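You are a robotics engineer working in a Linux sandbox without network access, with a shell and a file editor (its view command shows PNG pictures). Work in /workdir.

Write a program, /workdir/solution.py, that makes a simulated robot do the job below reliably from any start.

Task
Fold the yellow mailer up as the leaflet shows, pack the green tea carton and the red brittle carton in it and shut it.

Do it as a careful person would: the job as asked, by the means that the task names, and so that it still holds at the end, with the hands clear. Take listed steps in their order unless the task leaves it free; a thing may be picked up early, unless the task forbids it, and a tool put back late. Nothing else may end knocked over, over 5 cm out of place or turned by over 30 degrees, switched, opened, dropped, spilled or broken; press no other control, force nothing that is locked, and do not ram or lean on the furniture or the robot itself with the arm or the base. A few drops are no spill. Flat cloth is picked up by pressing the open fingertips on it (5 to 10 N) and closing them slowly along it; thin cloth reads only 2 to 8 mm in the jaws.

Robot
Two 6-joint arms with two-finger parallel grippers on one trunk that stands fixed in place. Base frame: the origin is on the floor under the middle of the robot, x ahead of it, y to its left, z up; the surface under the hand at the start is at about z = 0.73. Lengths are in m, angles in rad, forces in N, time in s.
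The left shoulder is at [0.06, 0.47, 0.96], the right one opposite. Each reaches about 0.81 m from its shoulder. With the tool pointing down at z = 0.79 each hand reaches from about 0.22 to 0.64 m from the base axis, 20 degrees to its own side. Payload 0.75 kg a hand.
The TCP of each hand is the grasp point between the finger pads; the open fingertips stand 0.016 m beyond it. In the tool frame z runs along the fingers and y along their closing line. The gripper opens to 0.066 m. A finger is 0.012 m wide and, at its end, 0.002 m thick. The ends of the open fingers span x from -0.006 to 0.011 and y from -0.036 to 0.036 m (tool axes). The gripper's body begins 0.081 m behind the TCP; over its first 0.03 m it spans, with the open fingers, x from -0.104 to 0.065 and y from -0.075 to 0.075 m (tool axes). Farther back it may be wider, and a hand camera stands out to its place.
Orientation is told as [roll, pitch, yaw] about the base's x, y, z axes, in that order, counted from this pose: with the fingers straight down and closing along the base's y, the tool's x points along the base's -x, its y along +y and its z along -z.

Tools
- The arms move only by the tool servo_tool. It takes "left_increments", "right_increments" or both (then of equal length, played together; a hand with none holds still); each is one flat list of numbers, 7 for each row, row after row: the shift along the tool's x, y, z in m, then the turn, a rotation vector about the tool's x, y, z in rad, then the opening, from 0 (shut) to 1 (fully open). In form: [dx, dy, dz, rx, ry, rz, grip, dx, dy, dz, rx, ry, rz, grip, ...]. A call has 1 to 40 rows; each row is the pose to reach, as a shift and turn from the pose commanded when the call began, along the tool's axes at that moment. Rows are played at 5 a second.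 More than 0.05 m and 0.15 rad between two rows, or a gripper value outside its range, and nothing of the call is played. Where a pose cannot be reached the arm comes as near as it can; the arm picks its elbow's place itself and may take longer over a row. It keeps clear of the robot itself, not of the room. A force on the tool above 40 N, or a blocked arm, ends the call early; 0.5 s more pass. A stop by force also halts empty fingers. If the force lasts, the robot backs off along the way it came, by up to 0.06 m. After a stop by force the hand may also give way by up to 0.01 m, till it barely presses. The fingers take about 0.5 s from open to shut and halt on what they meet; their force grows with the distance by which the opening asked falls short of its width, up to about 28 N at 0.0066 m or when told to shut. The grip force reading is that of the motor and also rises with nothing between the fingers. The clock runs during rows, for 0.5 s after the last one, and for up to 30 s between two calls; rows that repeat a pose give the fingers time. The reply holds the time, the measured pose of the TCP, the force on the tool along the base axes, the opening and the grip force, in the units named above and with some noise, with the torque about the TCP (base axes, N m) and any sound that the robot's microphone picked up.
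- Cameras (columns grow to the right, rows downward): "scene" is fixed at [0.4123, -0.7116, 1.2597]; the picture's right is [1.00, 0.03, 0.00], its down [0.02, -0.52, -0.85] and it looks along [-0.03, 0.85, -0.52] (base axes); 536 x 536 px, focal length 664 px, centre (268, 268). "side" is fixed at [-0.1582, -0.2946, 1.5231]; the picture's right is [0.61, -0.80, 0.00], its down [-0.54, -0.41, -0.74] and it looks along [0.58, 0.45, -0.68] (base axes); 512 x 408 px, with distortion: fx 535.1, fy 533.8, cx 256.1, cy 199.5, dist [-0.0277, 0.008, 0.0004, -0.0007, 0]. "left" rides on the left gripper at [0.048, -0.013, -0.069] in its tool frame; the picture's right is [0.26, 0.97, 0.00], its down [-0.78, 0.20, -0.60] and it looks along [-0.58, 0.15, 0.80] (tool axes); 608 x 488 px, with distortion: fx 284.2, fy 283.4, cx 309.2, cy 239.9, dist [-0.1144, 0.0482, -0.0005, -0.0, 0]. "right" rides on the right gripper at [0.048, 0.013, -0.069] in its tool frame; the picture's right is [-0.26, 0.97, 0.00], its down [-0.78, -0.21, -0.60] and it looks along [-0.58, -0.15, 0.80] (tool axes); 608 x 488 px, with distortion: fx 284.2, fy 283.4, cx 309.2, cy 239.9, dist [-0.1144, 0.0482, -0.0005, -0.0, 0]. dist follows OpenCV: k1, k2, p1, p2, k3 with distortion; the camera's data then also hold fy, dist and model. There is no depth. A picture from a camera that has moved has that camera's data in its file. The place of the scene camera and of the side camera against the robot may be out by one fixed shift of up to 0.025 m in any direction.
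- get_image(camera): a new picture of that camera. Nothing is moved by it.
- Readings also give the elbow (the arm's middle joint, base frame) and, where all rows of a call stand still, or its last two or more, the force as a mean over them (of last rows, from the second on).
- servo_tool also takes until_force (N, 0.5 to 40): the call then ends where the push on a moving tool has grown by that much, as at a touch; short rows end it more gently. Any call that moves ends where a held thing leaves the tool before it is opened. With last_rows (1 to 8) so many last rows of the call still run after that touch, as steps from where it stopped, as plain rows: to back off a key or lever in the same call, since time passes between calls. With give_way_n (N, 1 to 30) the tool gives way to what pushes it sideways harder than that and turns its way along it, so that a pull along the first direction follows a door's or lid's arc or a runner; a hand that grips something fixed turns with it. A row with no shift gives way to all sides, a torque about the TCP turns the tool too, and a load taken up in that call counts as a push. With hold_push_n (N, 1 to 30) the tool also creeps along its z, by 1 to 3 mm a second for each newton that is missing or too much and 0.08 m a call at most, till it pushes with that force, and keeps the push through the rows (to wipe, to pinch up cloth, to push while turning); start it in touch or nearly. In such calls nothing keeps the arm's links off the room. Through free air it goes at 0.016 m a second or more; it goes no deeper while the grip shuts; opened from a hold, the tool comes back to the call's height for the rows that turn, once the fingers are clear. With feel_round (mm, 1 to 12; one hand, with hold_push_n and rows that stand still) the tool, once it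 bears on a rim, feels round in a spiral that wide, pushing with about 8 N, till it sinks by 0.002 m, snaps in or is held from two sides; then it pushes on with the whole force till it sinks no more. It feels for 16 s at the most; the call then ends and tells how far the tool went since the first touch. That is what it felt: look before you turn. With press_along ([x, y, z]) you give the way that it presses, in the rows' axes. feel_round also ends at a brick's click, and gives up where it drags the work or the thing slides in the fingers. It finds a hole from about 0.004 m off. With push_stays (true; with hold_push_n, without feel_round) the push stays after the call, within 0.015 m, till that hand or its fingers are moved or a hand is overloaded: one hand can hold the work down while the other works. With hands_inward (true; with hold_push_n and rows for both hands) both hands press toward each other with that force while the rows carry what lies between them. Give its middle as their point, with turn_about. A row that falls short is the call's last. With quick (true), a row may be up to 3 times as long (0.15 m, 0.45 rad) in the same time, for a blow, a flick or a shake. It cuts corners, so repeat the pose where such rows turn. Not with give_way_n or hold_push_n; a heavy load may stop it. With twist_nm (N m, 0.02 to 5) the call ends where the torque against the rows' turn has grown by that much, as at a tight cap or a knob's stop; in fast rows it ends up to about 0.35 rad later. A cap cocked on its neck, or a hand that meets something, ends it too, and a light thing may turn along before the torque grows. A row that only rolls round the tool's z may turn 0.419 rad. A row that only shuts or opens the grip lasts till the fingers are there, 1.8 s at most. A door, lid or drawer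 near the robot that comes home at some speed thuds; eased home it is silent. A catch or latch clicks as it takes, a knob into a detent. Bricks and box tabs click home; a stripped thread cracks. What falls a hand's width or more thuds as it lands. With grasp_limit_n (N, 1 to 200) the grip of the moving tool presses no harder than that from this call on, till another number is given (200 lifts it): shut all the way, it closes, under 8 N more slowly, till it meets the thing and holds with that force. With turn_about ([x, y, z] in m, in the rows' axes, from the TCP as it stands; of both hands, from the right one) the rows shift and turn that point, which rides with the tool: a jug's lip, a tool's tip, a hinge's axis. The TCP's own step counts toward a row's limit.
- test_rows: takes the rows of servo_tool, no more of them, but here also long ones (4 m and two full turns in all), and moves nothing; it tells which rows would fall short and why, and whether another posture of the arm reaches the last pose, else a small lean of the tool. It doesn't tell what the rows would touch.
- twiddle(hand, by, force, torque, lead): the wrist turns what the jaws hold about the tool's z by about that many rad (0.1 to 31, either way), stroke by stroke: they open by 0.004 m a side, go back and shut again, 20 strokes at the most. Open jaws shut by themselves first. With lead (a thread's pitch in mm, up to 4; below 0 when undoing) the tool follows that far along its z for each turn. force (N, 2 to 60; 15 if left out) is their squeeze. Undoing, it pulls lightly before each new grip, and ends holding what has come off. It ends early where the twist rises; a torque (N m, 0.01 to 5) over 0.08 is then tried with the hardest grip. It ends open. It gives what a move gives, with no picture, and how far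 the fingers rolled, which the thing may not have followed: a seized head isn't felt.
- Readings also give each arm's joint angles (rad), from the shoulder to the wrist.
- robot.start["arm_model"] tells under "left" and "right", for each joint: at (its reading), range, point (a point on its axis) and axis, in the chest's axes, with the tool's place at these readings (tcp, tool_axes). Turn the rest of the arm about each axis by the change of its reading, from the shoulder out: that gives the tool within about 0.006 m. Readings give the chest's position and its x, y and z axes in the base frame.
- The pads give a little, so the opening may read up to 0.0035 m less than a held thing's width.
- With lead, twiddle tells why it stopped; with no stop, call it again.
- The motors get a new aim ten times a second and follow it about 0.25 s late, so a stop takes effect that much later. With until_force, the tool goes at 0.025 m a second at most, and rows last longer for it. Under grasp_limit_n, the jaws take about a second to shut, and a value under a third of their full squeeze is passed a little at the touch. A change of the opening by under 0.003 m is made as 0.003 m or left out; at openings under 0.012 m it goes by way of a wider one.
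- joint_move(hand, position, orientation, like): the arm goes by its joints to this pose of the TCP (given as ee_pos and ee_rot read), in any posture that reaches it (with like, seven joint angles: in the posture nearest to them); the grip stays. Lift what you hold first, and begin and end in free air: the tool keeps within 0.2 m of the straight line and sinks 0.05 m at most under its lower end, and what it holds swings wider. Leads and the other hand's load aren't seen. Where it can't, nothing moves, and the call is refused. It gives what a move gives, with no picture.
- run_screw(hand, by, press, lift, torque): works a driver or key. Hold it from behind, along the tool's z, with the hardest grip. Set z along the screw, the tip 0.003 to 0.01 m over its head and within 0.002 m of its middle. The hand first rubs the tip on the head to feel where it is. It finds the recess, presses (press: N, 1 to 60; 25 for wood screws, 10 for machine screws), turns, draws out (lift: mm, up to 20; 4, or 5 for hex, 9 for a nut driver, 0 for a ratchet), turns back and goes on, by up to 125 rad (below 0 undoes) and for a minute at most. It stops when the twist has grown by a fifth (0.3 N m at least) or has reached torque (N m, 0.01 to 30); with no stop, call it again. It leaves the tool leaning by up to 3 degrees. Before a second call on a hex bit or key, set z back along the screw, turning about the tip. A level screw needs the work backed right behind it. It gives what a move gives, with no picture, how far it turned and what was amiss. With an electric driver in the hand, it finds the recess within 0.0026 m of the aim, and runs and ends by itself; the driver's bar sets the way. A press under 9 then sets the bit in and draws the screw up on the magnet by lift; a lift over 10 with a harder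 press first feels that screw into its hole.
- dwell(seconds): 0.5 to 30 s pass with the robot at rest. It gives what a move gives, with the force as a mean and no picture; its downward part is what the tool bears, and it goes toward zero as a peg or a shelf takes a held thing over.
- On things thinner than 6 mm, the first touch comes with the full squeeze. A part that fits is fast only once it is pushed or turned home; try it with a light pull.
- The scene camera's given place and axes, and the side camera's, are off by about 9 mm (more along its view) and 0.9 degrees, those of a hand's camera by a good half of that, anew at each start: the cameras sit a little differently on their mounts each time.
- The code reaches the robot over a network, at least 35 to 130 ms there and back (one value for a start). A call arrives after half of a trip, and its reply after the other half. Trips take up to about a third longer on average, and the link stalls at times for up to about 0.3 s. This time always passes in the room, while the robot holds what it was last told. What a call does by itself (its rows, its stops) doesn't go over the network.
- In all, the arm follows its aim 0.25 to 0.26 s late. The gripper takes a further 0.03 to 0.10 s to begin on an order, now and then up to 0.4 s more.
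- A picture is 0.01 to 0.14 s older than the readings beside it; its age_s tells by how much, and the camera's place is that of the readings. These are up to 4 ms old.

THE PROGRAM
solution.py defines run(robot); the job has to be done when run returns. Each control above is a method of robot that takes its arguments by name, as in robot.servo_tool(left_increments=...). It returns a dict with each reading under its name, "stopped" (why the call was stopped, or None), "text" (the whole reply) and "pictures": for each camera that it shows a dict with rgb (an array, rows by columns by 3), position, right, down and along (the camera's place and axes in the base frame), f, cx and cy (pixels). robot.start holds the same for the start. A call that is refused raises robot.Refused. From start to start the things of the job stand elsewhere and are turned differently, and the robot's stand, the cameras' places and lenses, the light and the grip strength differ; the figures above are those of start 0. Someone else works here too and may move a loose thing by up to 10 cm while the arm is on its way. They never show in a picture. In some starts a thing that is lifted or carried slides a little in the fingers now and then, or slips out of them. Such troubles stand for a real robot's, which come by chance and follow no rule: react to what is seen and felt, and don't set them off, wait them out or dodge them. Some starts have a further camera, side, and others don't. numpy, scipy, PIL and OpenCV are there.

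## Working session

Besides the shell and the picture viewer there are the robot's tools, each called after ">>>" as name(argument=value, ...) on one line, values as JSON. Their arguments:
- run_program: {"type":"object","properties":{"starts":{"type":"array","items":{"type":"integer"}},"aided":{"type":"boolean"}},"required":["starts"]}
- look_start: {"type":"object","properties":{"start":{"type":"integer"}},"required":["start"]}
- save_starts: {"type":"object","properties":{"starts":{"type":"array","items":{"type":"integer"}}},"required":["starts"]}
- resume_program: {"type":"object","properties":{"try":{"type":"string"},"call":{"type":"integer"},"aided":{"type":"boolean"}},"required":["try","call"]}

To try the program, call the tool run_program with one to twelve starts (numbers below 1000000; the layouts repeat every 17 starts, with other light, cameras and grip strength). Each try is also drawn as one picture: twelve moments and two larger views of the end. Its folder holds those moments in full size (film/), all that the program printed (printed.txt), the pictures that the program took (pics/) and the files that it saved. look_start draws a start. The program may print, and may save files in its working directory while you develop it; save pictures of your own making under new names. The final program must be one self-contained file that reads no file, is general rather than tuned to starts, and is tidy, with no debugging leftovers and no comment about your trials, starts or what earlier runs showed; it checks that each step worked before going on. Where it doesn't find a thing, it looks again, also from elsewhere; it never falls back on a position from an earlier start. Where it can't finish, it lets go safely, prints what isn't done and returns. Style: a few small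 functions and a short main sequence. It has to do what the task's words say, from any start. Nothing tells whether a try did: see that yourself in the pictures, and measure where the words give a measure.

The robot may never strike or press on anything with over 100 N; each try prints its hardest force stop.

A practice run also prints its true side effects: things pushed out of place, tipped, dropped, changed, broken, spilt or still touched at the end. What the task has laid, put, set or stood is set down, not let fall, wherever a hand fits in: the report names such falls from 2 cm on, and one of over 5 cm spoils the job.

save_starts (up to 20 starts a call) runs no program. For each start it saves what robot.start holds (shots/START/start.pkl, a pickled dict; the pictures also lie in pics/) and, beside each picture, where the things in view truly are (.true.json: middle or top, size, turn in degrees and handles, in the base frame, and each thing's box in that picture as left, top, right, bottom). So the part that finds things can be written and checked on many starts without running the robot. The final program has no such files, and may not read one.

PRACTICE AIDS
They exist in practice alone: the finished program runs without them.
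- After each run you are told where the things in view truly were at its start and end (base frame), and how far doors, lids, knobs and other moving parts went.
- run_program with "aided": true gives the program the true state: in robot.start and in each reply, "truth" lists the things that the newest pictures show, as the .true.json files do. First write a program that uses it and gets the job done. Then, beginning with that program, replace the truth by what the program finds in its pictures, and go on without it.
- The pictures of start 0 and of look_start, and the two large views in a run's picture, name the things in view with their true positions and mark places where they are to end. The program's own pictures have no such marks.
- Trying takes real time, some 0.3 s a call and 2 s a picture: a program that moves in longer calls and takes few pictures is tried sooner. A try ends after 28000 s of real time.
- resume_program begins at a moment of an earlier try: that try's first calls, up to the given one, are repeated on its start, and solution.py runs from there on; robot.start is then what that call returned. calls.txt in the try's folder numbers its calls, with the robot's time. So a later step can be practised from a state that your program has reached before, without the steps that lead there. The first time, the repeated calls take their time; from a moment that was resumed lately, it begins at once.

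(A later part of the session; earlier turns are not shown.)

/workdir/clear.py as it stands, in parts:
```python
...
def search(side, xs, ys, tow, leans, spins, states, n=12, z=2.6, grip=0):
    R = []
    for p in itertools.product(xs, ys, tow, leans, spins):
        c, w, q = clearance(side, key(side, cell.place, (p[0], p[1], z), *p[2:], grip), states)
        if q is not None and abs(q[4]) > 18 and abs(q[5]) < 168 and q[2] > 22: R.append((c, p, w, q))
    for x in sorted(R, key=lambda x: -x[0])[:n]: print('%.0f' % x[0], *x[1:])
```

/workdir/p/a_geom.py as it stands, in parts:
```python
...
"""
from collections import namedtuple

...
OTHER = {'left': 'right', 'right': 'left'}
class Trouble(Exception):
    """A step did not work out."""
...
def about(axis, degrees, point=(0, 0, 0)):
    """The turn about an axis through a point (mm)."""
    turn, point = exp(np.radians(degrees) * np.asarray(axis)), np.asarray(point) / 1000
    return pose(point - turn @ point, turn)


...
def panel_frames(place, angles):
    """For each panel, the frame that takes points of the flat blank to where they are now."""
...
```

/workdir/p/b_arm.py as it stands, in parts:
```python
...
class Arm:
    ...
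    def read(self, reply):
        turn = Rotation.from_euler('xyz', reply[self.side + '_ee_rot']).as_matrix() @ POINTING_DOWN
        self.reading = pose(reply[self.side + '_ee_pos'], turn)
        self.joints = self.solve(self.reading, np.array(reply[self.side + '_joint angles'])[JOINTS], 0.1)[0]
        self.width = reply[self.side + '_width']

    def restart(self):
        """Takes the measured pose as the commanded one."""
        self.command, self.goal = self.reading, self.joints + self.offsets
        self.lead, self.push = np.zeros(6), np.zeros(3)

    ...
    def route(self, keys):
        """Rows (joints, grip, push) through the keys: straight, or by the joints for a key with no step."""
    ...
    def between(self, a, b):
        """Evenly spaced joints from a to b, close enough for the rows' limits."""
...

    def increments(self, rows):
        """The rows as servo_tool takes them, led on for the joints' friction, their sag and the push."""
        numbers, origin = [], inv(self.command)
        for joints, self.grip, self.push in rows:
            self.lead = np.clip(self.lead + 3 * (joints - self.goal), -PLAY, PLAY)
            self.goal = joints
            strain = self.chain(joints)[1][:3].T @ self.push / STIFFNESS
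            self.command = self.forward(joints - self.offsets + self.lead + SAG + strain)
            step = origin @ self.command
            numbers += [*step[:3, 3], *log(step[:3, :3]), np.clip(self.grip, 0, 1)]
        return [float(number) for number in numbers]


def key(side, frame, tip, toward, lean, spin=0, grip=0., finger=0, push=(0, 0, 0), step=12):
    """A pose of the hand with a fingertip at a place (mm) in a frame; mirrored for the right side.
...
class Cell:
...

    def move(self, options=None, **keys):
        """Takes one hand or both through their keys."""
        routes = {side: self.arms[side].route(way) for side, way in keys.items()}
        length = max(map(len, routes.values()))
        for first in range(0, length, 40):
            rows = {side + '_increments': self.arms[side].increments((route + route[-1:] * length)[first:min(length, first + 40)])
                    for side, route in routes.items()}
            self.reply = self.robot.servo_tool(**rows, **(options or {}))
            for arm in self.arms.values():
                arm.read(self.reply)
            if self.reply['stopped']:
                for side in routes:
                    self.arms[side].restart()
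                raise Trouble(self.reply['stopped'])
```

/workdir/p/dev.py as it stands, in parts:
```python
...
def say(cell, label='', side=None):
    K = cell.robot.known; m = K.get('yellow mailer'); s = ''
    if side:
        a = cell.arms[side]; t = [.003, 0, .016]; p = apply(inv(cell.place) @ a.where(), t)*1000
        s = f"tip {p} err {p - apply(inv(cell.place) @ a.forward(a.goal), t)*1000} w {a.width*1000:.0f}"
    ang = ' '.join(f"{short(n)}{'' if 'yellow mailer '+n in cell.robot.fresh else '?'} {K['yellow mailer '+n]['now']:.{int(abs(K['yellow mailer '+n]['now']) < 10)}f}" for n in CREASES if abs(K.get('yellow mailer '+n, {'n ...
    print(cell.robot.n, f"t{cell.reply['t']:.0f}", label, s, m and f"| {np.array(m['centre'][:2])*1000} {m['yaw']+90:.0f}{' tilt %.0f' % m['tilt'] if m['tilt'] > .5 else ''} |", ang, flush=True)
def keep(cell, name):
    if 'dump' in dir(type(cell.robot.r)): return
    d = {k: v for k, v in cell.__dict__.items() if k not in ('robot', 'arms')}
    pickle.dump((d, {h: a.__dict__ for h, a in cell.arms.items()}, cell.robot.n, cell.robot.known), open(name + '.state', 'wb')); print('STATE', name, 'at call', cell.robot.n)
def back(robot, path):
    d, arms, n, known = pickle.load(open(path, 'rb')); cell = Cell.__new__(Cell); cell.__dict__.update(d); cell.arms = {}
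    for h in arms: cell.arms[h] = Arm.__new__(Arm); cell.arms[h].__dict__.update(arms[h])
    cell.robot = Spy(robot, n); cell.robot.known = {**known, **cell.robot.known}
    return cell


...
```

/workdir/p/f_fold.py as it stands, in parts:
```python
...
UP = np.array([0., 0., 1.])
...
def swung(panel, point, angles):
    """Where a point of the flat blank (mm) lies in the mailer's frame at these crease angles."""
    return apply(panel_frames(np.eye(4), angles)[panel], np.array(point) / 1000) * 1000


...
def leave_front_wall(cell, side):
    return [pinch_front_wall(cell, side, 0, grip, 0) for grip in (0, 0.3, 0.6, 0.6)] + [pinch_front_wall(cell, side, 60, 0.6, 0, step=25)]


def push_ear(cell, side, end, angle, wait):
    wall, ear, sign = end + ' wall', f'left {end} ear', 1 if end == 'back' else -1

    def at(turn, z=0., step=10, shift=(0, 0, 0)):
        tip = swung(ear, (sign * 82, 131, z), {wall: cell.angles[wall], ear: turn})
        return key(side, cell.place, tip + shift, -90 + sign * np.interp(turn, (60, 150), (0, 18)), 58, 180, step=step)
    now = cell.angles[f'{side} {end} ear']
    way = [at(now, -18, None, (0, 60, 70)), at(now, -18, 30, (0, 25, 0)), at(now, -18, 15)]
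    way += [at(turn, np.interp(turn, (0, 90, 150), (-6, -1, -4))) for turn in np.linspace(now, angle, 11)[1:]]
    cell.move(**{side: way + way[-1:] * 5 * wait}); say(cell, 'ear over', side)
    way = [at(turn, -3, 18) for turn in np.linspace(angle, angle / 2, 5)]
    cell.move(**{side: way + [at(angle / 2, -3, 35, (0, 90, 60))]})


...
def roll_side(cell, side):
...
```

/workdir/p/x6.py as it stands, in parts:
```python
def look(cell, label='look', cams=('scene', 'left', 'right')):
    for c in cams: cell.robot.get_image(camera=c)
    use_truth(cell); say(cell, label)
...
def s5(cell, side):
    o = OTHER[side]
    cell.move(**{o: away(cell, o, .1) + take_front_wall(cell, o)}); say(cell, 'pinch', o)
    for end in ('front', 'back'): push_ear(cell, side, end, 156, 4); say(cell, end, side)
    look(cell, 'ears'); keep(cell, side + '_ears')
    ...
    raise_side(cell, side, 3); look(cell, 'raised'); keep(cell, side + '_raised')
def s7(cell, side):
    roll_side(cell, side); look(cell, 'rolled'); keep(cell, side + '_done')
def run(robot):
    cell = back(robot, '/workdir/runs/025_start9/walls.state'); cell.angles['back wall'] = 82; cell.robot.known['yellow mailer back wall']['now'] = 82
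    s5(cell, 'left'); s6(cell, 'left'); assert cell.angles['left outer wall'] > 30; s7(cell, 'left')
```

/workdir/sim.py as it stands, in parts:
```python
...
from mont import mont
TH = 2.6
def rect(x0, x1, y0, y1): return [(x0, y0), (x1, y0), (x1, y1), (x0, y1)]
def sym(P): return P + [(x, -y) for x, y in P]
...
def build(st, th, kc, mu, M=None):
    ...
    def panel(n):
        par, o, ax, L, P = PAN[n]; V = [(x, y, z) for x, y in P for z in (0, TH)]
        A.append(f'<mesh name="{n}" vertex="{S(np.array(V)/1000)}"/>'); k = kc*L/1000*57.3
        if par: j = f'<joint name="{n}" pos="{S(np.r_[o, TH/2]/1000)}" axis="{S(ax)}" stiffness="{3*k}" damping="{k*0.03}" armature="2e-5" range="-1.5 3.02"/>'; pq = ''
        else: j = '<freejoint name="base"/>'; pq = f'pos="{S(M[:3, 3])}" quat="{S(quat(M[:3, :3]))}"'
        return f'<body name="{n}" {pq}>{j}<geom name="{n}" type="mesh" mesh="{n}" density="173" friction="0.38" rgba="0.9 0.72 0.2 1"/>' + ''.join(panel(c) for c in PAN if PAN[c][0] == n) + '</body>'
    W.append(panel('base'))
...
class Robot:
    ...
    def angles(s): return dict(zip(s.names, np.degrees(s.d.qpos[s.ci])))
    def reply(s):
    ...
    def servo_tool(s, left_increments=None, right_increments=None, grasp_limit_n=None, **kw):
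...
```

View /workdir/v/a.png

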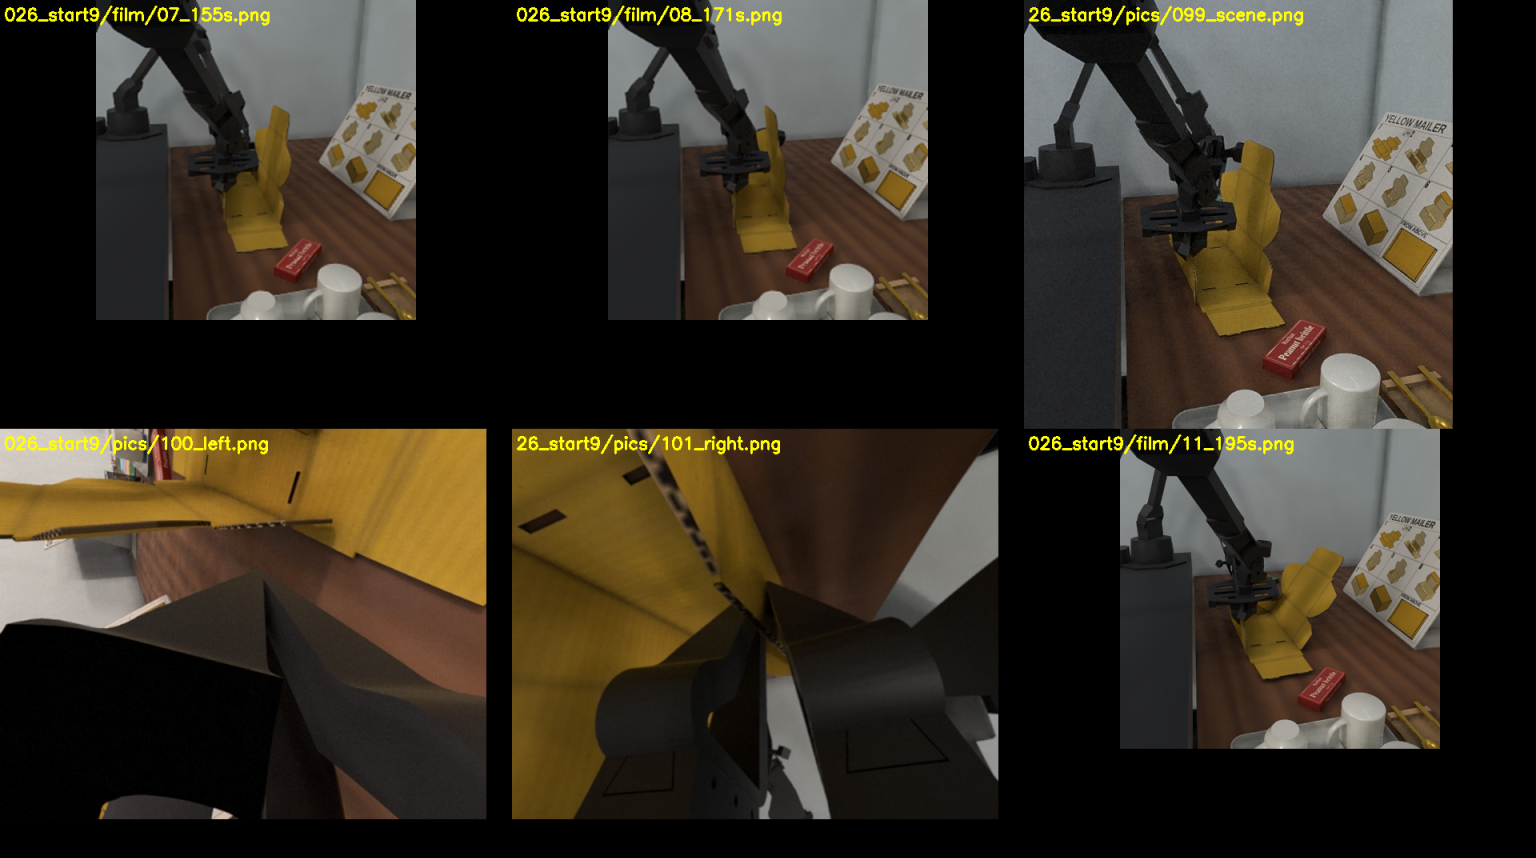

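```bash
cd /workdir && python3 - <<'E'
import re
s=open('p/f_fold.py').read()
s=s.replace("""        tip = swung(ear, (sign * 82, 131, z), {wall: cell.angles[wall], ear: turn})
        return key(side, cell.place, tip + shift, -90 + sign * np.interp(turn, (60, 150), (0, 18)), 58, 180, step=step)""",
"""        tip = swung(ear, (sign * np.interp(turn, (0, 60), (67, 72)), 133, z), {wall: cell.angles[wall], ear: turn})
        return key(side, cell.place, tip + shift, -90 + sign * np.interp(turn, (60, 150), (0, 18)), 53, 180, step=step)""")
open('p/f_fold.py','w').write(s)
s=open('p/x6.py').read()
s=s.replace("""say(cell, 'pinch', o)
""","""say(cell, 'pinch', o); look(cell, 'pinched', ('scene',)); cell.held = cell.place
""")
open('p/x6.py','w').write(s)
s=open('sim.py').read()
s=s.replace('density="173" friction="0.38"','density="173" friction="{cardmu}"').replace('TH = 2.6\n','TH = 2.6; cardmu = 0.38\n')
open('sim.py','w').write(s)
E
time python3 rep.py p/x6.py "sim.cardmu=0.7; setup(place=(.362,.097,-3),FW=84,BW=82,LLW=19,LFE=-8,RFE=-8); r.film(1.5); s5(cell,'left'); hits(); sheet.update(k=12,views=[(150,30),(90,5)],span=.2,n=220)"
```

```text
1 t8 pinch tip [-56.4 -41.9  42.9] err [0.1 0.1 0.9] w 2 | [362.2  97.1] -3 | FW 90 BW 82 LFE -8.0 LLW 19 RFE -8.0
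2 t8 pinched  | [362.2  97.1] -3 | FW 90 BW 82 LFE -8.0 LLW 19 RFE -8.0
4 t21 ear over tip [-29.9  58.   15.7] err [ 4.2  5.1 -1. ] w -2 | [362.9  96.5] -3 | FW 89 BW 74 LFE 148 LLW 47 RFE -8.0
5 t23 front tip [-15.3 193.   76.7] err [ 0.  -0.1 -0.1] w -2 | [362.9  96.5] -3 | FW 90 BW 80 lid -1.8 LFE 87 LLW 23 RFE -8.0
7 t34 ear over tip [37.2 55.  19.3] err [ 0.6  2.2 -0.6] w -2 | [362.6  96. ] -3 | FW 90 BW 79 lid -1.8 LFE 87 LBE 153 LLW 23 RFE -8.0
8 t37 back tip [ 18.  193.   82.5] err [ 0.  -0.1 -0.1] w -2 | [362.6  96. ] -3 | FW 90 BW 81 lid -1.4 LFE 87 LBE 90 LLW 23 RFE -8.0
11 t37 ears  | [362.6  96. ] -3 | FW 90 BW 81 lid -1.4 LFE 87 LBE 90 LLW 23 RFE -8.0
   HITS {'front wall/right finger1': 24.4, 'front wall/right finger-1': 25.3, 'left front ear/left finger-1': 2.7, 'left front ear/left finger1': 2.4, 'left block/left lid wing': 1.6, 'left back ear/left finger-1': 0.6, 'left back ear/left finger1': 1.5}
   HITS {}
real	0m5.544s
user	0m5.617s
sys	0m0.052s
```

```bash
cd /workdir && python3 - <<'E'
s=open('p/f_fold.py').read()
s=s.replace("""        tip = swung(ear, (sign * np.interp(turn, (0, 60), (67, 72)), 133, z), {wall: cell.angles[wall], ear: turn})
        return key(side, cell.place, tip + shift, -90 + sign * np.interp(turn, (60, 150), (0, 18)), 53, 180, step=step)""",
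"""        tip = swung(ear, (sign * (56.5 + height), 132, z), {wall: cell.angles[wall], ear: turn})
        return key(side, cell.place, tip + shift, -90 + sign * np.interp(turn, (60, 150), (0, 18)), lean, 180, step=step)""")
s=s.replace("""1 if end == 'back' else -1
""","""1 if end == 'back' else -1
    height, lean = (12, 53) if end == 'back' else (25, 58)
""")
open('p/f_fold.py','w').write(s)
E
time python3 rep.py p/x6.py "sim.cardmu=0.7; setup(place=(.36,.097,-3),FW=84,BW=82,LLW=19,LFE=-8,RFE=-8); s5(cell,'left'); hits(); s6(cell,'left'); hits(); save('raised'); r.film(.7); s7(cell,'left'); sheet.update(k=12,views=[(180,10),(120,40)],span=.2,n=220)"; ./mkp p/x6.py
```

```text
1 t8 pinch tip [-56.4 -41.9  42.9] err [0.1 0.1 0.9] w 2 | [360.2  97.1] -3 | FW 90 BW 82 LFE -8.0 LLW 19 RFE -8.0
2 t8 pinched  | [360.2  97.1] -3 | FW 90 BW 82 LFE -8.0 LLW 19 RFE -8.0
4 t21 ear over tip [-30.6  58.4  25.4] err [ 3.9  4.7 -0.9] w -2 | [360.6  96.7] -3 | FW 90 BW 76 lid -0.6 LFE 149 LLW 37 RFE -8.0
5 t23 front tip [-16.3 192.8  86.2] err [ 0.  -0.1 -0.1] w -2 | [360.7  96.7] -3 | FW 90 BW 80 lid -1.8 LFE 87 LLW 20 RFE -8.0
7 t34 ear over tip [37.3 56.  15.9] err [ 0.7  2.2 -0.4] w -2 | [360.2  96.1] -3 | FW 90 BW 82 lid -1.7 LFE 87 LBE 155 LLW 20 RFE -8.0
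8 t37 back tip [ 18.5 192.8  78.9] err [ 0.  -0.1 -0.1] w -2 | [360.2  96.1] -3 | FW 90 BW 81 lid -1.2 LFE 85 LBE 92 LLW 20 RFE -8.0
11 t37 ears  | [360.2  96.1] -3 | FW 90 BW 81 lid -1.2 LFE 85 LBE 92 LLW 20 RFE -8.0
   HITS {'front wall/right finger1': 26.1, 'front wall/right finger-1': 25.3, 'left front ear/left finger-1': 2.9, 'left front ear/left finger1': 2.3, 'left block/left lid wing': 2.2, 'left back ear/left finger-1': 0.7, 'left back ear/left finger1': 2.2}
12 t39 lifted tip [-12.  228.5  29.7] err [-0.  -0.   0.1] w 66 | [357.5  93.1] -2 tilt 5 | FW 87 BW 80 lid -1.3 LFE 85 LBE 92 LOW -1.1 LLW 20 RFE -8.0 ROW 1.7
13 t40 under tip [-12.9 171.2  28.8] err [-0.9  0.7 -0.9] w 66 | [358.1  91.1] -2 tilt 5 | FW 86 BW 80 lid -1.3 LFE 85 LBE 92 LOW 5.3 LWT 3.6 LIW 3.3 LLW 20 RFE -8.0
14 t42 down tip [-13.1 170.9  28.8] err [-1.1  0.4 -0.9] w 66 | [360.   94.1] -3 | FW 90 BW 81 lid -1.2 LFE 85 LBE 92 LOW 7.0 LWT 4.8 LIW 4.3 LLW 20 RFE -8.0
15 t49 up tip [ -9.8  51.8 115.2] err [2.2 0.4 1.1] w 66 | [361.1  94.2] -4 | FW 88 BW 81 lid -1.2 LFE 89 LBE 92 LOW 87 LWT 31 LIW 21 LLW 20 RFE -8.0
19 t52 raised  | [361.1  94.4] -4 | FW 88 BW 81 lid -1.2 LFE 87 LBE 92 LOW 46 LWT 13 LIW 7.6 LLW 20 RFE -8.0
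   HITS {'front wall/right finger1': 27.8, 'front wall/right finger-1': 28.2, 'left inner wall/left finger1': 1.6}
20 t56 upright tip [-6.9 81.1 79.6] err [1.1 0.9 0.2] w 66 | [361.4  94.5] -4 | FW 87 BW 81 lid -1.2 LFE 89 LBE 92 LOW 84 LWT 31 LIW 23 LLW 20 RFE -8.0
21 t61 down tip [-5.  85.2 24.8] err [ 3.  -0.5  3.2] w 19 | [362.2  93.8] -5 | FW 87 BW 81 lid -1.2 LFE 89 LBE 89 LOW 88 LWT 85 LIW 82 LLW 20 RFE -8.0
   click left
22 t63 squeeze tip [-4.4 90.1 24.2] err [3.6 0.6 4.2] w 8 | [362.5  93.6] -5 | FW 87 BW 81 lid -1.2 LFE 89 LBE 89 LOW 89 LWT 89 LIW 93 LLW 20 RFE -8.0
23 t64 open tip [-6.7 89.4 20.8] err [ 1.3 -0.1  0.8] w 26 | [362.6  93.6] -5 | FW 87 BW 81 lid -1.2 LFE 89 LBE 89 LOW 89 LWT 87 LIW 92 LLW 20 RFE -8.0
24 t66 out tip [-41.7  89.5 103.4] err [ 0.  -0.  -0.1] w 26 | [362.6  93.7] -5 | FW 87 BW 81 lid -1.2 LFE 89 LBE 89 LOW 89 LWT 87 LIW 92 LLW 20 RFE -8.0
27 t66 rolled  | [362.6  93.7] -5 | FW 87 BW 81 lid -1.2 LFE 89 LBE 89 LOW 89 LWT 87 LIW 92 LLW 20 RFE -8.0
   HITS {'front wall/right finger1': 25.5, 'front wall/right finger-1': 26.0, 'left inner wall/left finger-1': 26.9, 'left outer wall/left finger1': 14.7}
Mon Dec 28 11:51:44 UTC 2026
real	0m8.422s
user	0m8.566s
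sys	0m0.040s
```

>>> resume_program(try="025_start9", call=64, aided=true)

```text
start 9: the program crashed; ended at 205 s after 24 calls; force stops 0; side effects: gift box front is still touched; gift box left inner is still touched; picture: runs/027_start9/film.png
truly, at the start (base frame, m): yellow mailer middle [0.336, 0.109, 0.731], turned -79.0 degrees; green tea carton middle [0.443, 0.508, 0.739], turned 117.0 degrees; yellow mailer inside top [0.34, 0.11, 0.733], turned -79.0 degrees; red brittle carton middle [0.402, -0.184, 0.738], turned 43.0 degrees; yellow mailer right front ear middle [0.272, -0.02, 0.731], turned to -0.0 degrees (shut 90.0, open 0.0); yellow mailer right outer wall middle [0.361, -0.014, 0.731], turned to -0.0 degrees (shut 90.0, open 0.0); yellow mailer front wall middle [0.249, 0.093, 0.731], turned to 0.0 degrees (shut 90.0, open 0.0); yellow mailer right wall top middle [0.367, -0.049, 0.731], turned to 0.0 degrees (shut 90.0, open 0.0); yellow mailer right inner wall middle [0.374, -0.084, 0.731], turned to 0.0 degrees (shut 90.0, open 0.0); yellow mailer right back ear middle [0.444, 0.013, 0.731], turned to 0.0 degrees (shut 90.0, open 0.0); yellow mailer back wall middle [0.424, 0.127, 0.731], turned to -0.0 degrees (shut 90.0, open 0.0); yellow mailer left front ear middle [0.228, 0.206, 0.731], turned to -0.0 degrees (shut 90.0, open 0.0); yellow mailer left inner wall middle [0.299, 0.303, 0.731], turned to 0.0 degrees (shut 90.0, open 0.0); yellow mailer left outer wall middle [0.312, 0.233, 0.731], turned to -0.0 degrees (shut 90.0, open 0.0); yellow mailer left wall top middle [0.305, 0.268, 0.731], turned to 0.0 degrees (shut 90.0, open 0.0); yellow mailer right lid wing middle [0.53, 0.039, 0.731], turned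 to 0.0 degrees (shut 90.0, open 0.0)
truly, at the end (base frame, m): yellow mailer middle [0.351, 0.1, 0.732], turned -91.0 degrees; green tea carton middle [0.443, 0.508, 0.739], turned 117.0 degrees; yellow mailer inside top [0.355, 0.1, 0.733], turned -91.0 degrees; red brittle carton middle [0.402, -0.184, 0.738], turned 43.0 degrees; yellow mailer left inner wall middle [0.352, 0.182, 0.799], turned to 73.0 degrees (shut 90.0, open 0.0); yellow mailer left wall top middle [0.352, 0.215, 0.796], turned to 37.2 degrees (shut 90.0, open 0.0); yellow mailer front wall middle [0.294, 0.101, 0.764], turned to 89.0 degrees (shut 90.0, open 0.0); yellow mailer left front ear middle [0.32, 0.19, 0.763], turned to 92.4 degrees (shut 90.0, open 0.0); yellow mailer left outer wall middle [0.352, 0.205, 0.762], turned to 69.8 degrees (shut 90.0, open 0.0); yellow mailer right front ear middle [0.289, -0.014, 0.763], turned to -8.4 degrees (shut 90.0, open 0.0); yellow mailer left back ear middle [0.392, 0.191, 0.768], turned to 87.6 degrees (shut 90.0, open 0.0); yellow mailer left lid wing middle [0.432, 0.204, 0.85], turned to 18.9 degrees (shut 90.0, open 0.0); yellow mailer right outer wall middle [0.35, -0.026, 0.732], turned to 0.6 degrees (shut 90.0, open 0.0); yellow mailer back wall middle [0.416, 0.1, 0.763], turned to 75.0 degrees (shut 90.0, open 0.0); yellow mailer right wall top middle [0.349, -0.061, 0.732], turned to 1.2 degrees (shut 90.0, open 0.0); yellow mailer right back ear middle [0.415, -0.015, 0.761], turned to -0.9 degrees (shut 90.0, open 0.0)
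truly, parts that move: yellow mailer right front ear turns from 90 (shut) to 0 (open) degrees: -0 at the start, -8.4 to -0 on the way, -8.4 at the end; yellow mailer right outer wall turns from 90 (shut) to 0 (open) degrees: -0 at the start, -0 to 2.3 on the way, 0.6 at the end; yellow mailer front wall turns from 90 (shut) to 0 (open) degrees: 0 at the start, 0 to 89.9 on the way, 89 at the end; yellow mailer right wall top turns from 90 (shut) to 0 (open) degrees: 0 at the start, -0.4 to 1.9 on the way, 1.2 at the end; yellow mailer right inner wall turns from 90 (shut) to 0 (open) degrees: 0 at the start, 0 to 0.4 on the way, 0.4 at the end; yellow mailer right back ear turns from 90 (shut) to 0 (open) degrees: 0 at the start, -0.9 to 0 on the way, -0.9 at the end; yellow mailer back wall turns from 90 (shut) to 0 (open) degrees: -0 at the start, -0 to 80.5 on the way, 75 at the end; yellow mailer left front ear turns from 90 (shut) to 0 (open) degrees: -0 at the start, -0 to 159.2 on the way, 92.4 at the end
t 6 | FW 88 BW 75 lid? 0.9 LFE 92 LBE 87 LLW 19 RFE -8.4 RBE -0.9 ROW 2.3 RWT 1.9
78 t181 down tip [-11.6 167.8  30.8] err [ 0.4 -2.7  1.1] w 66 | [357.  95.] -3 | FW 90 BW 75 lid? 0.9 LFE 92 LBE 87 LOW 8.6 LWT 4.3 LIW 3.8 LLW 19 RFE -8.4 RBE -0.9 ROW 0.7 RWT 1.2
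79 t188 up tip [ -8.   54.5 114.8] err [4.  3.1 0.8] w 66 | [357.  95.] -3 | FW 90 BW 75 lid 0.9 LFE 92 LBE 92 LOW 90 LWT 26 LIW 12 LLW 19 RFE -8.4 RBE? -0.9 ROW 0.7 RWT 1.2
83 t191 raised  | [357.  95.] -3 | FW 90 BW 75 lid 0.9 LFE 92 LBE? 92 LOW 48 LWT 10 LIW 1.4 LLW 19 RFE -8.4 RBE -0.9 ROW 0.7 RWT 1.2
STATE left_raised at call 83
84 t195 upright tip [-6.9 82.7 79.7] err [1.1 2.5 0.4] w 66 | [357.  95.] -3 | FW 90 BW 75 lid 0.9 LFE 92 LBE 92 LOW 90 LWT 28 LIW 12 LLW 19 RFE -8.4 RBE? -0.9 ROW 0.7 RWT 1.2
85 t200 down tip [-6.  80.2 31.9] err [ 2.  -5.4 10.4] w 25 | [357.  95.] -3 | FW 90 BW 75 lid? 0.9 LFE 92 LBE 89 LOW 89 LWT 46 LIW 110 LLW 19 RFE -8.4 RBE -0.9 ROW 0.7 RWT 1.2
86 t202 squeeze tip [-5.7 81.2 31.3] err [ 2.3 -8.3 11.3] w 23 | [357.  95.] -3 | FW 90 BW 76 lid? 0.9 LFE 92 LBE 89 LOW 90 LWT 46 LIW 113 LLW 19 RFE -8.4 RBE -0.9 ROW 0.7 RWT 1.2
87 t204 open tip [-5.3 78.8 33.1] err [  2.7 -10.7  13.1] w 28 | [357.  95.] -3 | FW 90 BW 76 lid? 0.9 LFE 92 LBE 89 LOW 89 LWT 42 LIW 111 LLW 19 RFE -8.4 RBE -0.9 ROW 0.7 RWT 1.2
TEXT 88 ['stopped in row 4 (left hand): the held thing left the tool; the commanded pose is now the measured one']
Traceback (most recent call last):
  File "solution.py", line 545, in run
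    s5(cell, 'left'); s6(cell, 'left'); assert cell.angles['left outer wall'] > 30; s7(cell, 'left')
                                                                                    ~~^^^^^^^^^^^^^^
  File "solution.py", line 542, in s7
    roll_side(cell, side); look(cell, 'rolled'); keep(cell, side + '_done')
    ~~~~~~~~~^^^^^^^^^^^^
  File "solution.py", line 459, in roll_side
    cell.move(**{side: [Key(here @ pose((0, 0, -0.09)), 0.4, np.zeros(3), 0.02)]}); say(cell, 'out', side)
    ~~~~~~~~~^^^^^^^^^^^^^^^^^^^^^^^^^^^^^^^^^^^^^^^^^^^^^^^^^^^^^^^^^^^^^^^^^^^^^
  File "solution.py", line 277, in move
    raise Trouble(self.reply['stopped'])
<run_path>.Trouble: stopped in row 4 (left hand): the held thing left the tool; the commanded pose is now the measured one
```

```bash
cd /workdir && head -14 runs/027_start9/printed.txt; ls runs/027_start9/film runs/027_start9/pics
```

```text
65 t147 pinch tip [-57.  -40.7  43.9] err [-0.5  1.3  1.9] w 2 | [361.  97.] -3 | FW 89 BW 80 lid 1.1 LFE? -8.4 LBE -0.9 LLW 19 RFE -8.4 RBE -0.9
66 t147 pinched  | [361.  97.] -3 | FW 89 BW 80 lid 1.1 LFE? -8.4 LBE -0.9 LLW 19 RFE -8.4 RBE -0.9
68 t160 ear over tip [-31.7  54.7  27. ] err [3.4 0.9 0.4] w 0 | [361.  97.] -3 | FW 89 BW 80 lid? 1.1 LFE 159 LBE -0.9 LLW 21 RFE -8.4 RBE -0.9
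69 t162 front tip [-13.4 190.9  87.9] err [ 3.3 -2.1  0.9] w 0 | [361.  97.] -3 | FW 89 BW 80 lid? 1.1 LFE 92 LBE -0.9 LLW 19 RFE -8.4 RBE -0.9
71 t173 ear over tip [37.7 52.7 17.8] err [ 0.9 -1.1  1. ] w 0 | [361.  97.] -3 | FW 89 BW 75 lid 1.0 LFE 92 LBE 151 LLW 19 RFE -8.4 RBE? -0.9
72 t176 back tip [ 19.5 192.4  80.9] err [ 0.6 -0.5  1.1] w 0 | [361.  97.] -3 | FW 89 BW 75 lid? 1.0 LFE 92 LBE 87 LLW 19 RFE -8.4 RBE -0.9
75 t176 ears  | [361.  97.] -3 | FW 89 BW 75 lid? 1.0 LFE 92 LBE 87 LLW 19 RFE -8.4 RBE -0.9
STATE left_ears at call 75
76 t178 lifted tip [-10.9 227.3  32.3] err [ 1.1 -1.2  2.6] w 66 | [355.  95.] -2 tilt 6 | FW 88 BW 75 lid 0.9 LFE 92 LBE 87 LLW? 19 RFE -8.4 RBE -0.9 ROW 2.3 RWT 1.9
77 t179 under tip [-12.  167.7  30.9] err [-0.  -2.7  1.2] w 66 | [355.  95.] -2 tilt 6 | FW 88 BW 75 lid? 0.9 LFE 92 LBE 87 LLW 19 RFE -8.4 RBE -0.9 ROW 2.3 RWT 1.9
78 t181 down tip [-11.6 167.8  30.8] err [ 0.4 -2.7  1.1] w 66 | [357.  95.] -3 | FW 90 BW 75 lid? 0.9 LFE 92 LBE 87 LOW 8.6 LWT 4.3 LIW 3.8 LLW 19 RFE -8.4 RBE -0.9 ROW 0.7 RWT 1.2
79 t188 up tip [ -8.   54.5 114.8] err [4.  3.1 0.8] w 66 | [357.  95.] -3 | FW 90 BW 75 lid 0.9 LFE 92 LBE 92 LOW 90 LWT 26 LIW 12 LLW 19 RFE -8.4 RBE? -0.9 ROW 0.7 RWT 1.2
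83 t191 raised  | [357.  95.] -3 | FW 90 BW 75 lid 0.9 LFE 92 LBE? 92 LOW 48 LWT 10 LIW 1.4 LLW 19 RFE -8.4 RBE -0.9 ROW 0.7 RWT 1.2
STATE left_raised at call 83
runs/027_start9/film:
00_141s.png
01_147s.png
02_147s.png
03_156s.png
04_171s.png
05_176s.png
06_176s.png
07_188s.png
08_191s.png
09_202s.png
10_202s.png
11_205s.png

runs/027_start9/pics:
090_right.json
090_right.png
092_scene.json
092_scene.png
101_scene.json
101_scene.png
102_left.json
102_left.png
103_right.json
103_right.png
110_scene.json
110_scene.png
111_left.json
111_left.png
112_right.json
112_right.png
```

```bash
cd /workdir
python3 - <<'E'
s=open('p/f_fold.py').read()
s=s.replace("def push_ear(", '''def pinch_lid(cell, side, wall=90., out=0., grip=0., force=0., **more):
    frame = cell.place @ about((0, -1, 0), wall - 90, (56.5, 0, 1))
    return key(side, frame, (56.5, 68 + out, 70 + out / 4), -90, 76, -90, grip, push=-UP * force, **more)


def take_lid(cell, side):
    now = cell.angles['back wall']
    return [pinch_lid(cell, side, now, 110, 0.9, step=None), pinch_lid(cell, side, now, 0, 0.9, step=20),
            *[pinch_lid(cell, side, now, 0, grip) for grip in (0.5, 0.2, 0, 0, 0)], pinch_lid(cell, side, now, force=12),
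            pinch_lid(cell, side, force=12, step=5)]


def leave_lid(cell, side):
    return [pinch_lid(cell, side, grip=grip) for grip in (0, 0.3, 0.6, 0.9, 0.9)] + [pinch_lid(cell, side, out=110, grip=0.9, step=25)]


def push_ear(''')
open('p/f_fold.py','w').write(s)
s=open('p/x6.py').read()
s=s[:s.index('def s7')]+'''def s7(cell, side):
    o = OTHER[side]
    cell.move(**{o: leave_front_wall(cell, o)}); look(cell, 'left FW', ('scene',))
    cell.move(**{o: take_lid(cell, o)}); say(cell, 'lid pinch', o); look(cell, 'held', ('scene', o)); keep(cell, side + '_held')
    roll_side(cell, side); look(cell, 'rolled'); keep(cell, side + '_done')
def run(robot):
    cell = back(robot, '/workdir/runs/027_start9/left_raised.state')
    s7(cell, 'left')
    cell.move(right=leave_lid(cell, 'right')); look(cell, 'free')
'''
open('p/x6.py','w').write(s)
E
time python3 rep.py p/x6.py "sim.cardmu=0.7; load('raised'); r.film(.9); s7(cell,'left'); cell.move(right=leave_lid(cell, 'right')); look(cell, 'free'); sheet.update(k=12,views=[(180,10),(-60,30)],span=.22,n=220)"; ./mkp p/x6.py
```

```text
2 t54 left FW  | [361.2  94.4] -4 | FW 85 BW 81 lid -1.2 LFE 87 LBE 92 LOW 46 LWT 13 LIW 7.6 LLW 20 RFE -8.0
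3 t61 lid pinch tip [ 56.9 -68.   69.9] err [ 0.4 -0.  -0.1] w 2 | [361.4  94.5] -4 | FW 85 BW 90 LFE 87 LBE 92 LOW 46 LWT 13 LIW 7.6 LLW 20 RFE -8.0
5 t61 held  | [361.4  94.5] -4 | FW 85 BW 90 LFE 87 LBE 92 LOW 46 LWT 13 LIW 7.6 LLW 20 RFE -8.0
6 t65 upright tip [-5.8 83.6 81.3] err [2.2 3.3 1.9] w 66 | [362.6  88.8] -5 | FW 85 BW 81 lid 7.6 LFE 89 LBE 92 LOW 86 LWT 27 LIW 14 LLW 151 RFE -8.0
7 t70 down tip [-7.4 81.3 24.2] err [ 0.6 -4.4  2.7] w 19 | [362.1  89. ] -4 | FW 85 BW 83 lid 6.5 LFE 89 LBE 89 LOW 88 LWT 85 LIW 84 LLW 86 RFE -8.0
   click left
8 t71 squeeze tip [-7.3 85.6 23.7] err [ 0.7 -3.9  3.7] w 8 | [362.1  89. ] -4 | FW 84 BW 83 lid 6.2 LFE 89 LBE 89 LOW 89 LWT 88 LIW 93 LLW 86 RFE -8.0
9 t73 open tip [-8.1 86.2 21.1] err [-0.1 -3.3  1.1] w 26 | [362.1  89.2] -4 | FW 84 BW 83 lid 6.0 LFE 89 LBE 89 LOW 89 LWT 89 LIW 91 LLW 86 RFE -8.0
10 t74 out tip [-41.7  89.5 103.4] err [ 0.  -0.  -0.1] w 26 | [362.1  89.3] -4 | FW 84 BW 84 lid 5.8 LFE 89 LBE 89 LOW 89 LWT 89 LIW 90 LLW 86 RFE -8.0
13 t74 rolled  | [362.1  89.3] -4 | FW 84 BW 84 lid 5.8 LFE 89 LBE 89 LOW 89 LWT 89 LIW 90 LLW 86 RFE -8.0
17 t77 free  | [362.2  89. ] -5 | FW 84 BW 86 lid 1.0 LFE 89 LBE 89 LOW 89 LWT 89 LIW 90 LLW 86 RFE -8.0
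   HITS {'front wall/right finger1': 14.2, 'front wall/right finger-1': 14.1, 'back wall/right finger1': 29.0, 'back wall/right finger-1': 15.2, 'lid/right finger1': 13.1, 'lid/right finger-1': 29.6, 'left inner wall/left finger-1': 28.9, 'right lid wing/right finger-1': 6.5, 'left outer wall/left finger1': 29.4}
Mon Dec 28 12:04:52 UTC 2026
real	0m5.359s
user	0m5.216s
sys	0m0.111s
```

View /workdir/v/s.png

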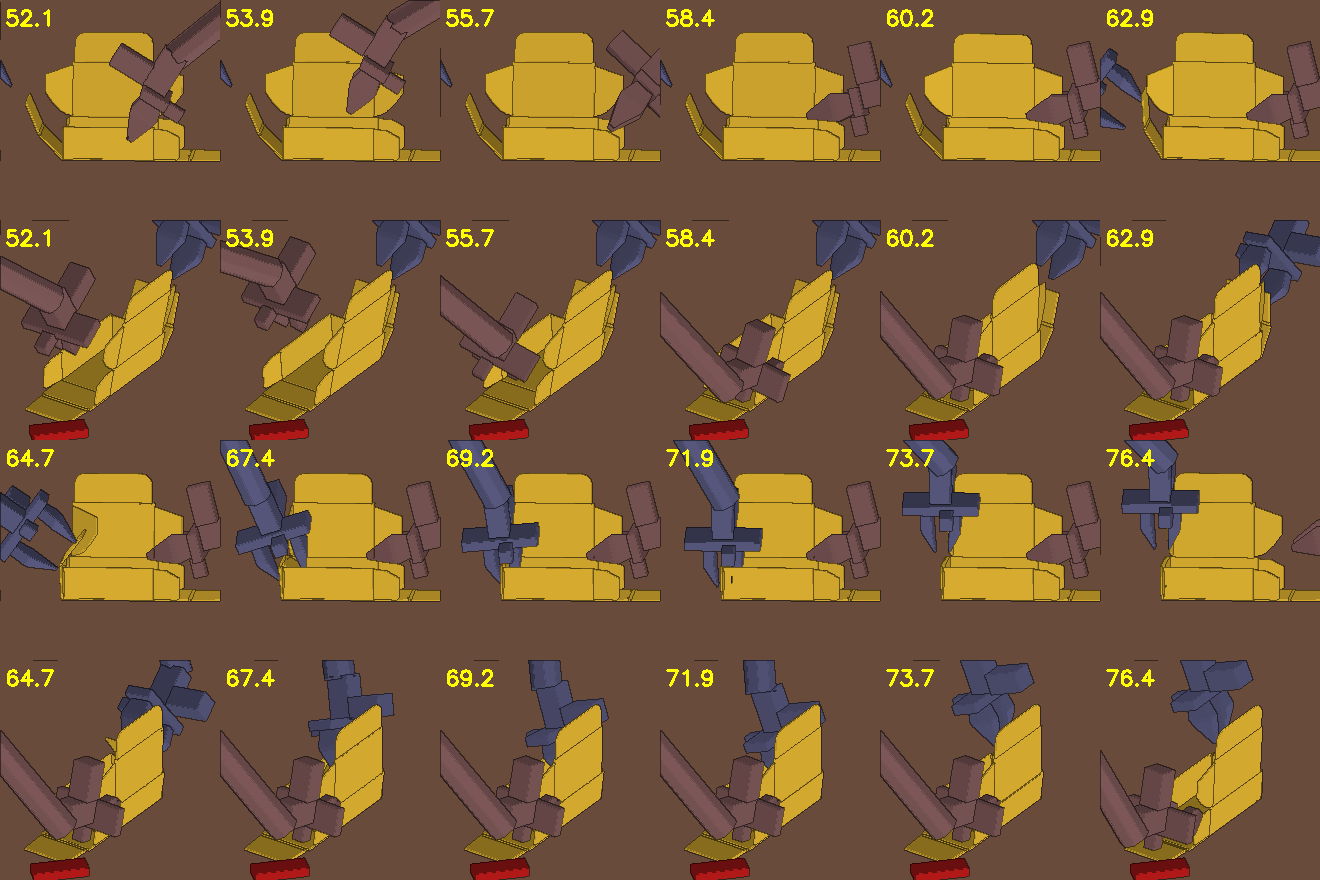

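```bash
cd /workdir && python3 - <<'E'
s=open('p/f_fold.py').read()
a=s.index('def pinch_lid'); b=s.index('def push_ear')
s=s[:a]+'''def pinch_lid(cell, side, wall=90., lid=-22., out=0., grip=0., force=0., **more):
    frame = panel_frames(cell.place, {'back wall': wall, 'lid': lid})['lid'] @ about((0, 1, 0), 90)
    return key(side, frame, (-1.3, 68 + out, 130 + out / 4), -90, 76, -90, grip, **more)._replace(push=-UP * force)


def take_lid(cell, side):
    now = cell.angles['back wall'], cell.angles['lid']
    return [pinch_lid(cell, side, *now, 110, 0.9, step=None), pinch_lid(cell, side, *now, 0, 0.9, step=20),
            *[pinch_lid(cell, side, *now, 0, grip) for grip in (0.5, 0.2, 0, 0, 0)], pinch_lid(cell, side, *now, force=12),
            pinch_lid(cell, side, force=12, step=5)]


def leave_lid(cell, side):
    return [pinch_lid(cell, side, 90, -8, 0, grip) for grip in (0, 0.3, 0.6, 0.9, 0.9)] + [pinch_lid(cell, side, 90, -8, 110, 0.9, step=25)]


'''+s[b:]
open('p/f_fold.py','w').write(s)
E
time python3 rep.py p/x6.py "sim.cardmu=0.7; load('raised'); r.film(.9); s7(cell,'left'); cell.move(right=leave_lid(cell, 'right')); look(cell, 'free'); sheet.update(k=12,views=[(180,10),(-60,30)],span=.22,n=220)"; ./mkp p/x6.py
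```

```text
2 t54 left FW  | [361.2  94.4] -4 | FW 85 BW 81 lid -1.2 LFE 87 LBE 92 LOW 46 LWT 13 LIW 7.6 LLW 20 RFE -8.0
3 t60 lid pinch tip [ 61.2 -68.1  73.1] err [ 1.5 -0.1 -1. ] w 2 | [360.3  93.9] -3 | FW 85 BW 88 lid -20 LFE 87 LBE 92 LOW 46 LWT 13 LIW 7.6 LLW 20 RFE -8.0
5 t60 held  | [360.3  93.9] -3 | FW 85 BW 88 lid -20 LFE 87 LBE 92 LOW 46 LWT 13 LIW 7.6 LLW 20 RFE -8.0
6 t64 upright tip [-7.5 80.9 79.4] err [0.5 0.7 0. ] w 66 | [357.6  92.2] -2 | FW 85 BW 88 lid -21 LFE 88 LBE 92 LOW 84 LWT 30 LIW 22 LLW 20 RFE -8.0
7 t70 down tip [-6.2 83.5 24.4] err [ 1.8 -2.2  2.9] w 19 | [357.2  91.8] -2 | FW 85 BW 88 lid -21 LFE 89 LBE 89 LOW 88 LWT 86 LIW 82 LLW 20 RFE -8.0
   click left
8 t71 squeeze tip [-5.9 87.4 24.1] err [ 2.1 -2.1  4.1] w 8 | [357.3  91.1] -2 | FW 85 BW 87 lid -20 LFE 89 LBE 89 LOW 90 LWT 89 LIW 92 LLW 20 RFE -8.0 RBE 0.5
9 t72 open tip [-7.  88.6 20.8] err [ 1.  -0.9  0.8] w 26 | [357.6  91.2] -2 | FW 85 BW 87 lid -20 LFE 89 LBE 89 LOW 89 LWT 89 LIW 90 LLW 20 RFE -8.0 RBE 0.5
10 t74 out tip [-41.7  89.5 103.4] err [ 0.  -0.  -0.1] w 26 | [357.8  91.2] -2 | FW 85 BW 88 lid -20 LFE 89 LBE 89 LOW 89 LWT 89 LIW 90 LLW 20 RFE -8.0 RBE 0.5
13 t74 rolled  | [357.8  91.2] -2 | FW 85 BW 88 lid -20 LFE 89 LBE 89 LOW 89 LWT 89 LIW 90 LLW 20 RFE -8.0 RBE 0.5
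17 t77 free  | [356.9  90.7] -2 | FW 85 BW 88 lid -6.7 LFE 89 LBE 89 LOW 89 LWT 89 LIW 90 LLW 20 RFE -8.0 RBE 0.5
   HITS {'front wall/right finger1': 14.2, 'front wall/right finger-1': 14.1, 'lid/right finger1': 30.3, 'lid/right finger-1': 28.8, 'back wall/right finger-1': 15.6, 'left inner wall/left finger-1': 27.9, 'left outer wall/left finger1': 30.4, 'right back ear/right finger-1': 4.9, 'back wall/right finger1': 3.6}
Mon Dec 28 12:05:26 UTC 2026
real	0m5.164s
user	0m5.188s
sys	0m0.100s
```

```bash
cd /workdir && python3 - <<'E'
s=open('p/b_arm.py').read()
a=s.index('    def move(self')
s=s[:a]+'''    def move(self, carrying=False, options=None, **keys):
        """Takes one hand or both through their keys."""
        routes = {side: self.arms[side].route(way) for side, way in keys.items()}
        while any(routes.values()):
            count = min(40, max(map(len, routes.values())))
            rows = {side: (route + route[-1:] * count)[:count] for side, route in routes.items() if route}
            numbers = {side + '_increments': self.arms[side].increments(rows[side]) for side in rows}
            self.reply = self.robot.servo_tool(**numbers, **(options or {}))
            for arm in self.arms.values():
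                arm.read(self.reply)
            stop = self.reply['stopped']
            if stop:
                for side in rows:
                    self.arms[side].restart()
                if carrying or 'left the tool' not in stop:
                    raise Trouble(stop)
                count = int(re.search(r'row (\\d+)', self.reply['text']).group(1))
            routes = {side: routes[side][count:] for side in rows}
            if stop:
                routes = {side: self.arms[side].rejoin(route or rows[side][-1:]) for side, route in routes.items()}

'''
s=s.replace('''    def increments(self''','''    def rejoin(self, rows):
        return [(joints, *rows[0][1:]) for joints in self.between(self.goal, rows[0][0])] + rows[1:]

    def increments(self''')
open('p/b_arm.py','w').write(s)
s=open('p/a_geom.py').read()
s=s.replace("from collections import","import re\nfrom collections import")
open('p/a_geom.py','w').write(s)
E
./mkp p/x6.py
```

```text
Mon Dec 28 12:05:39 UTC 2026
```

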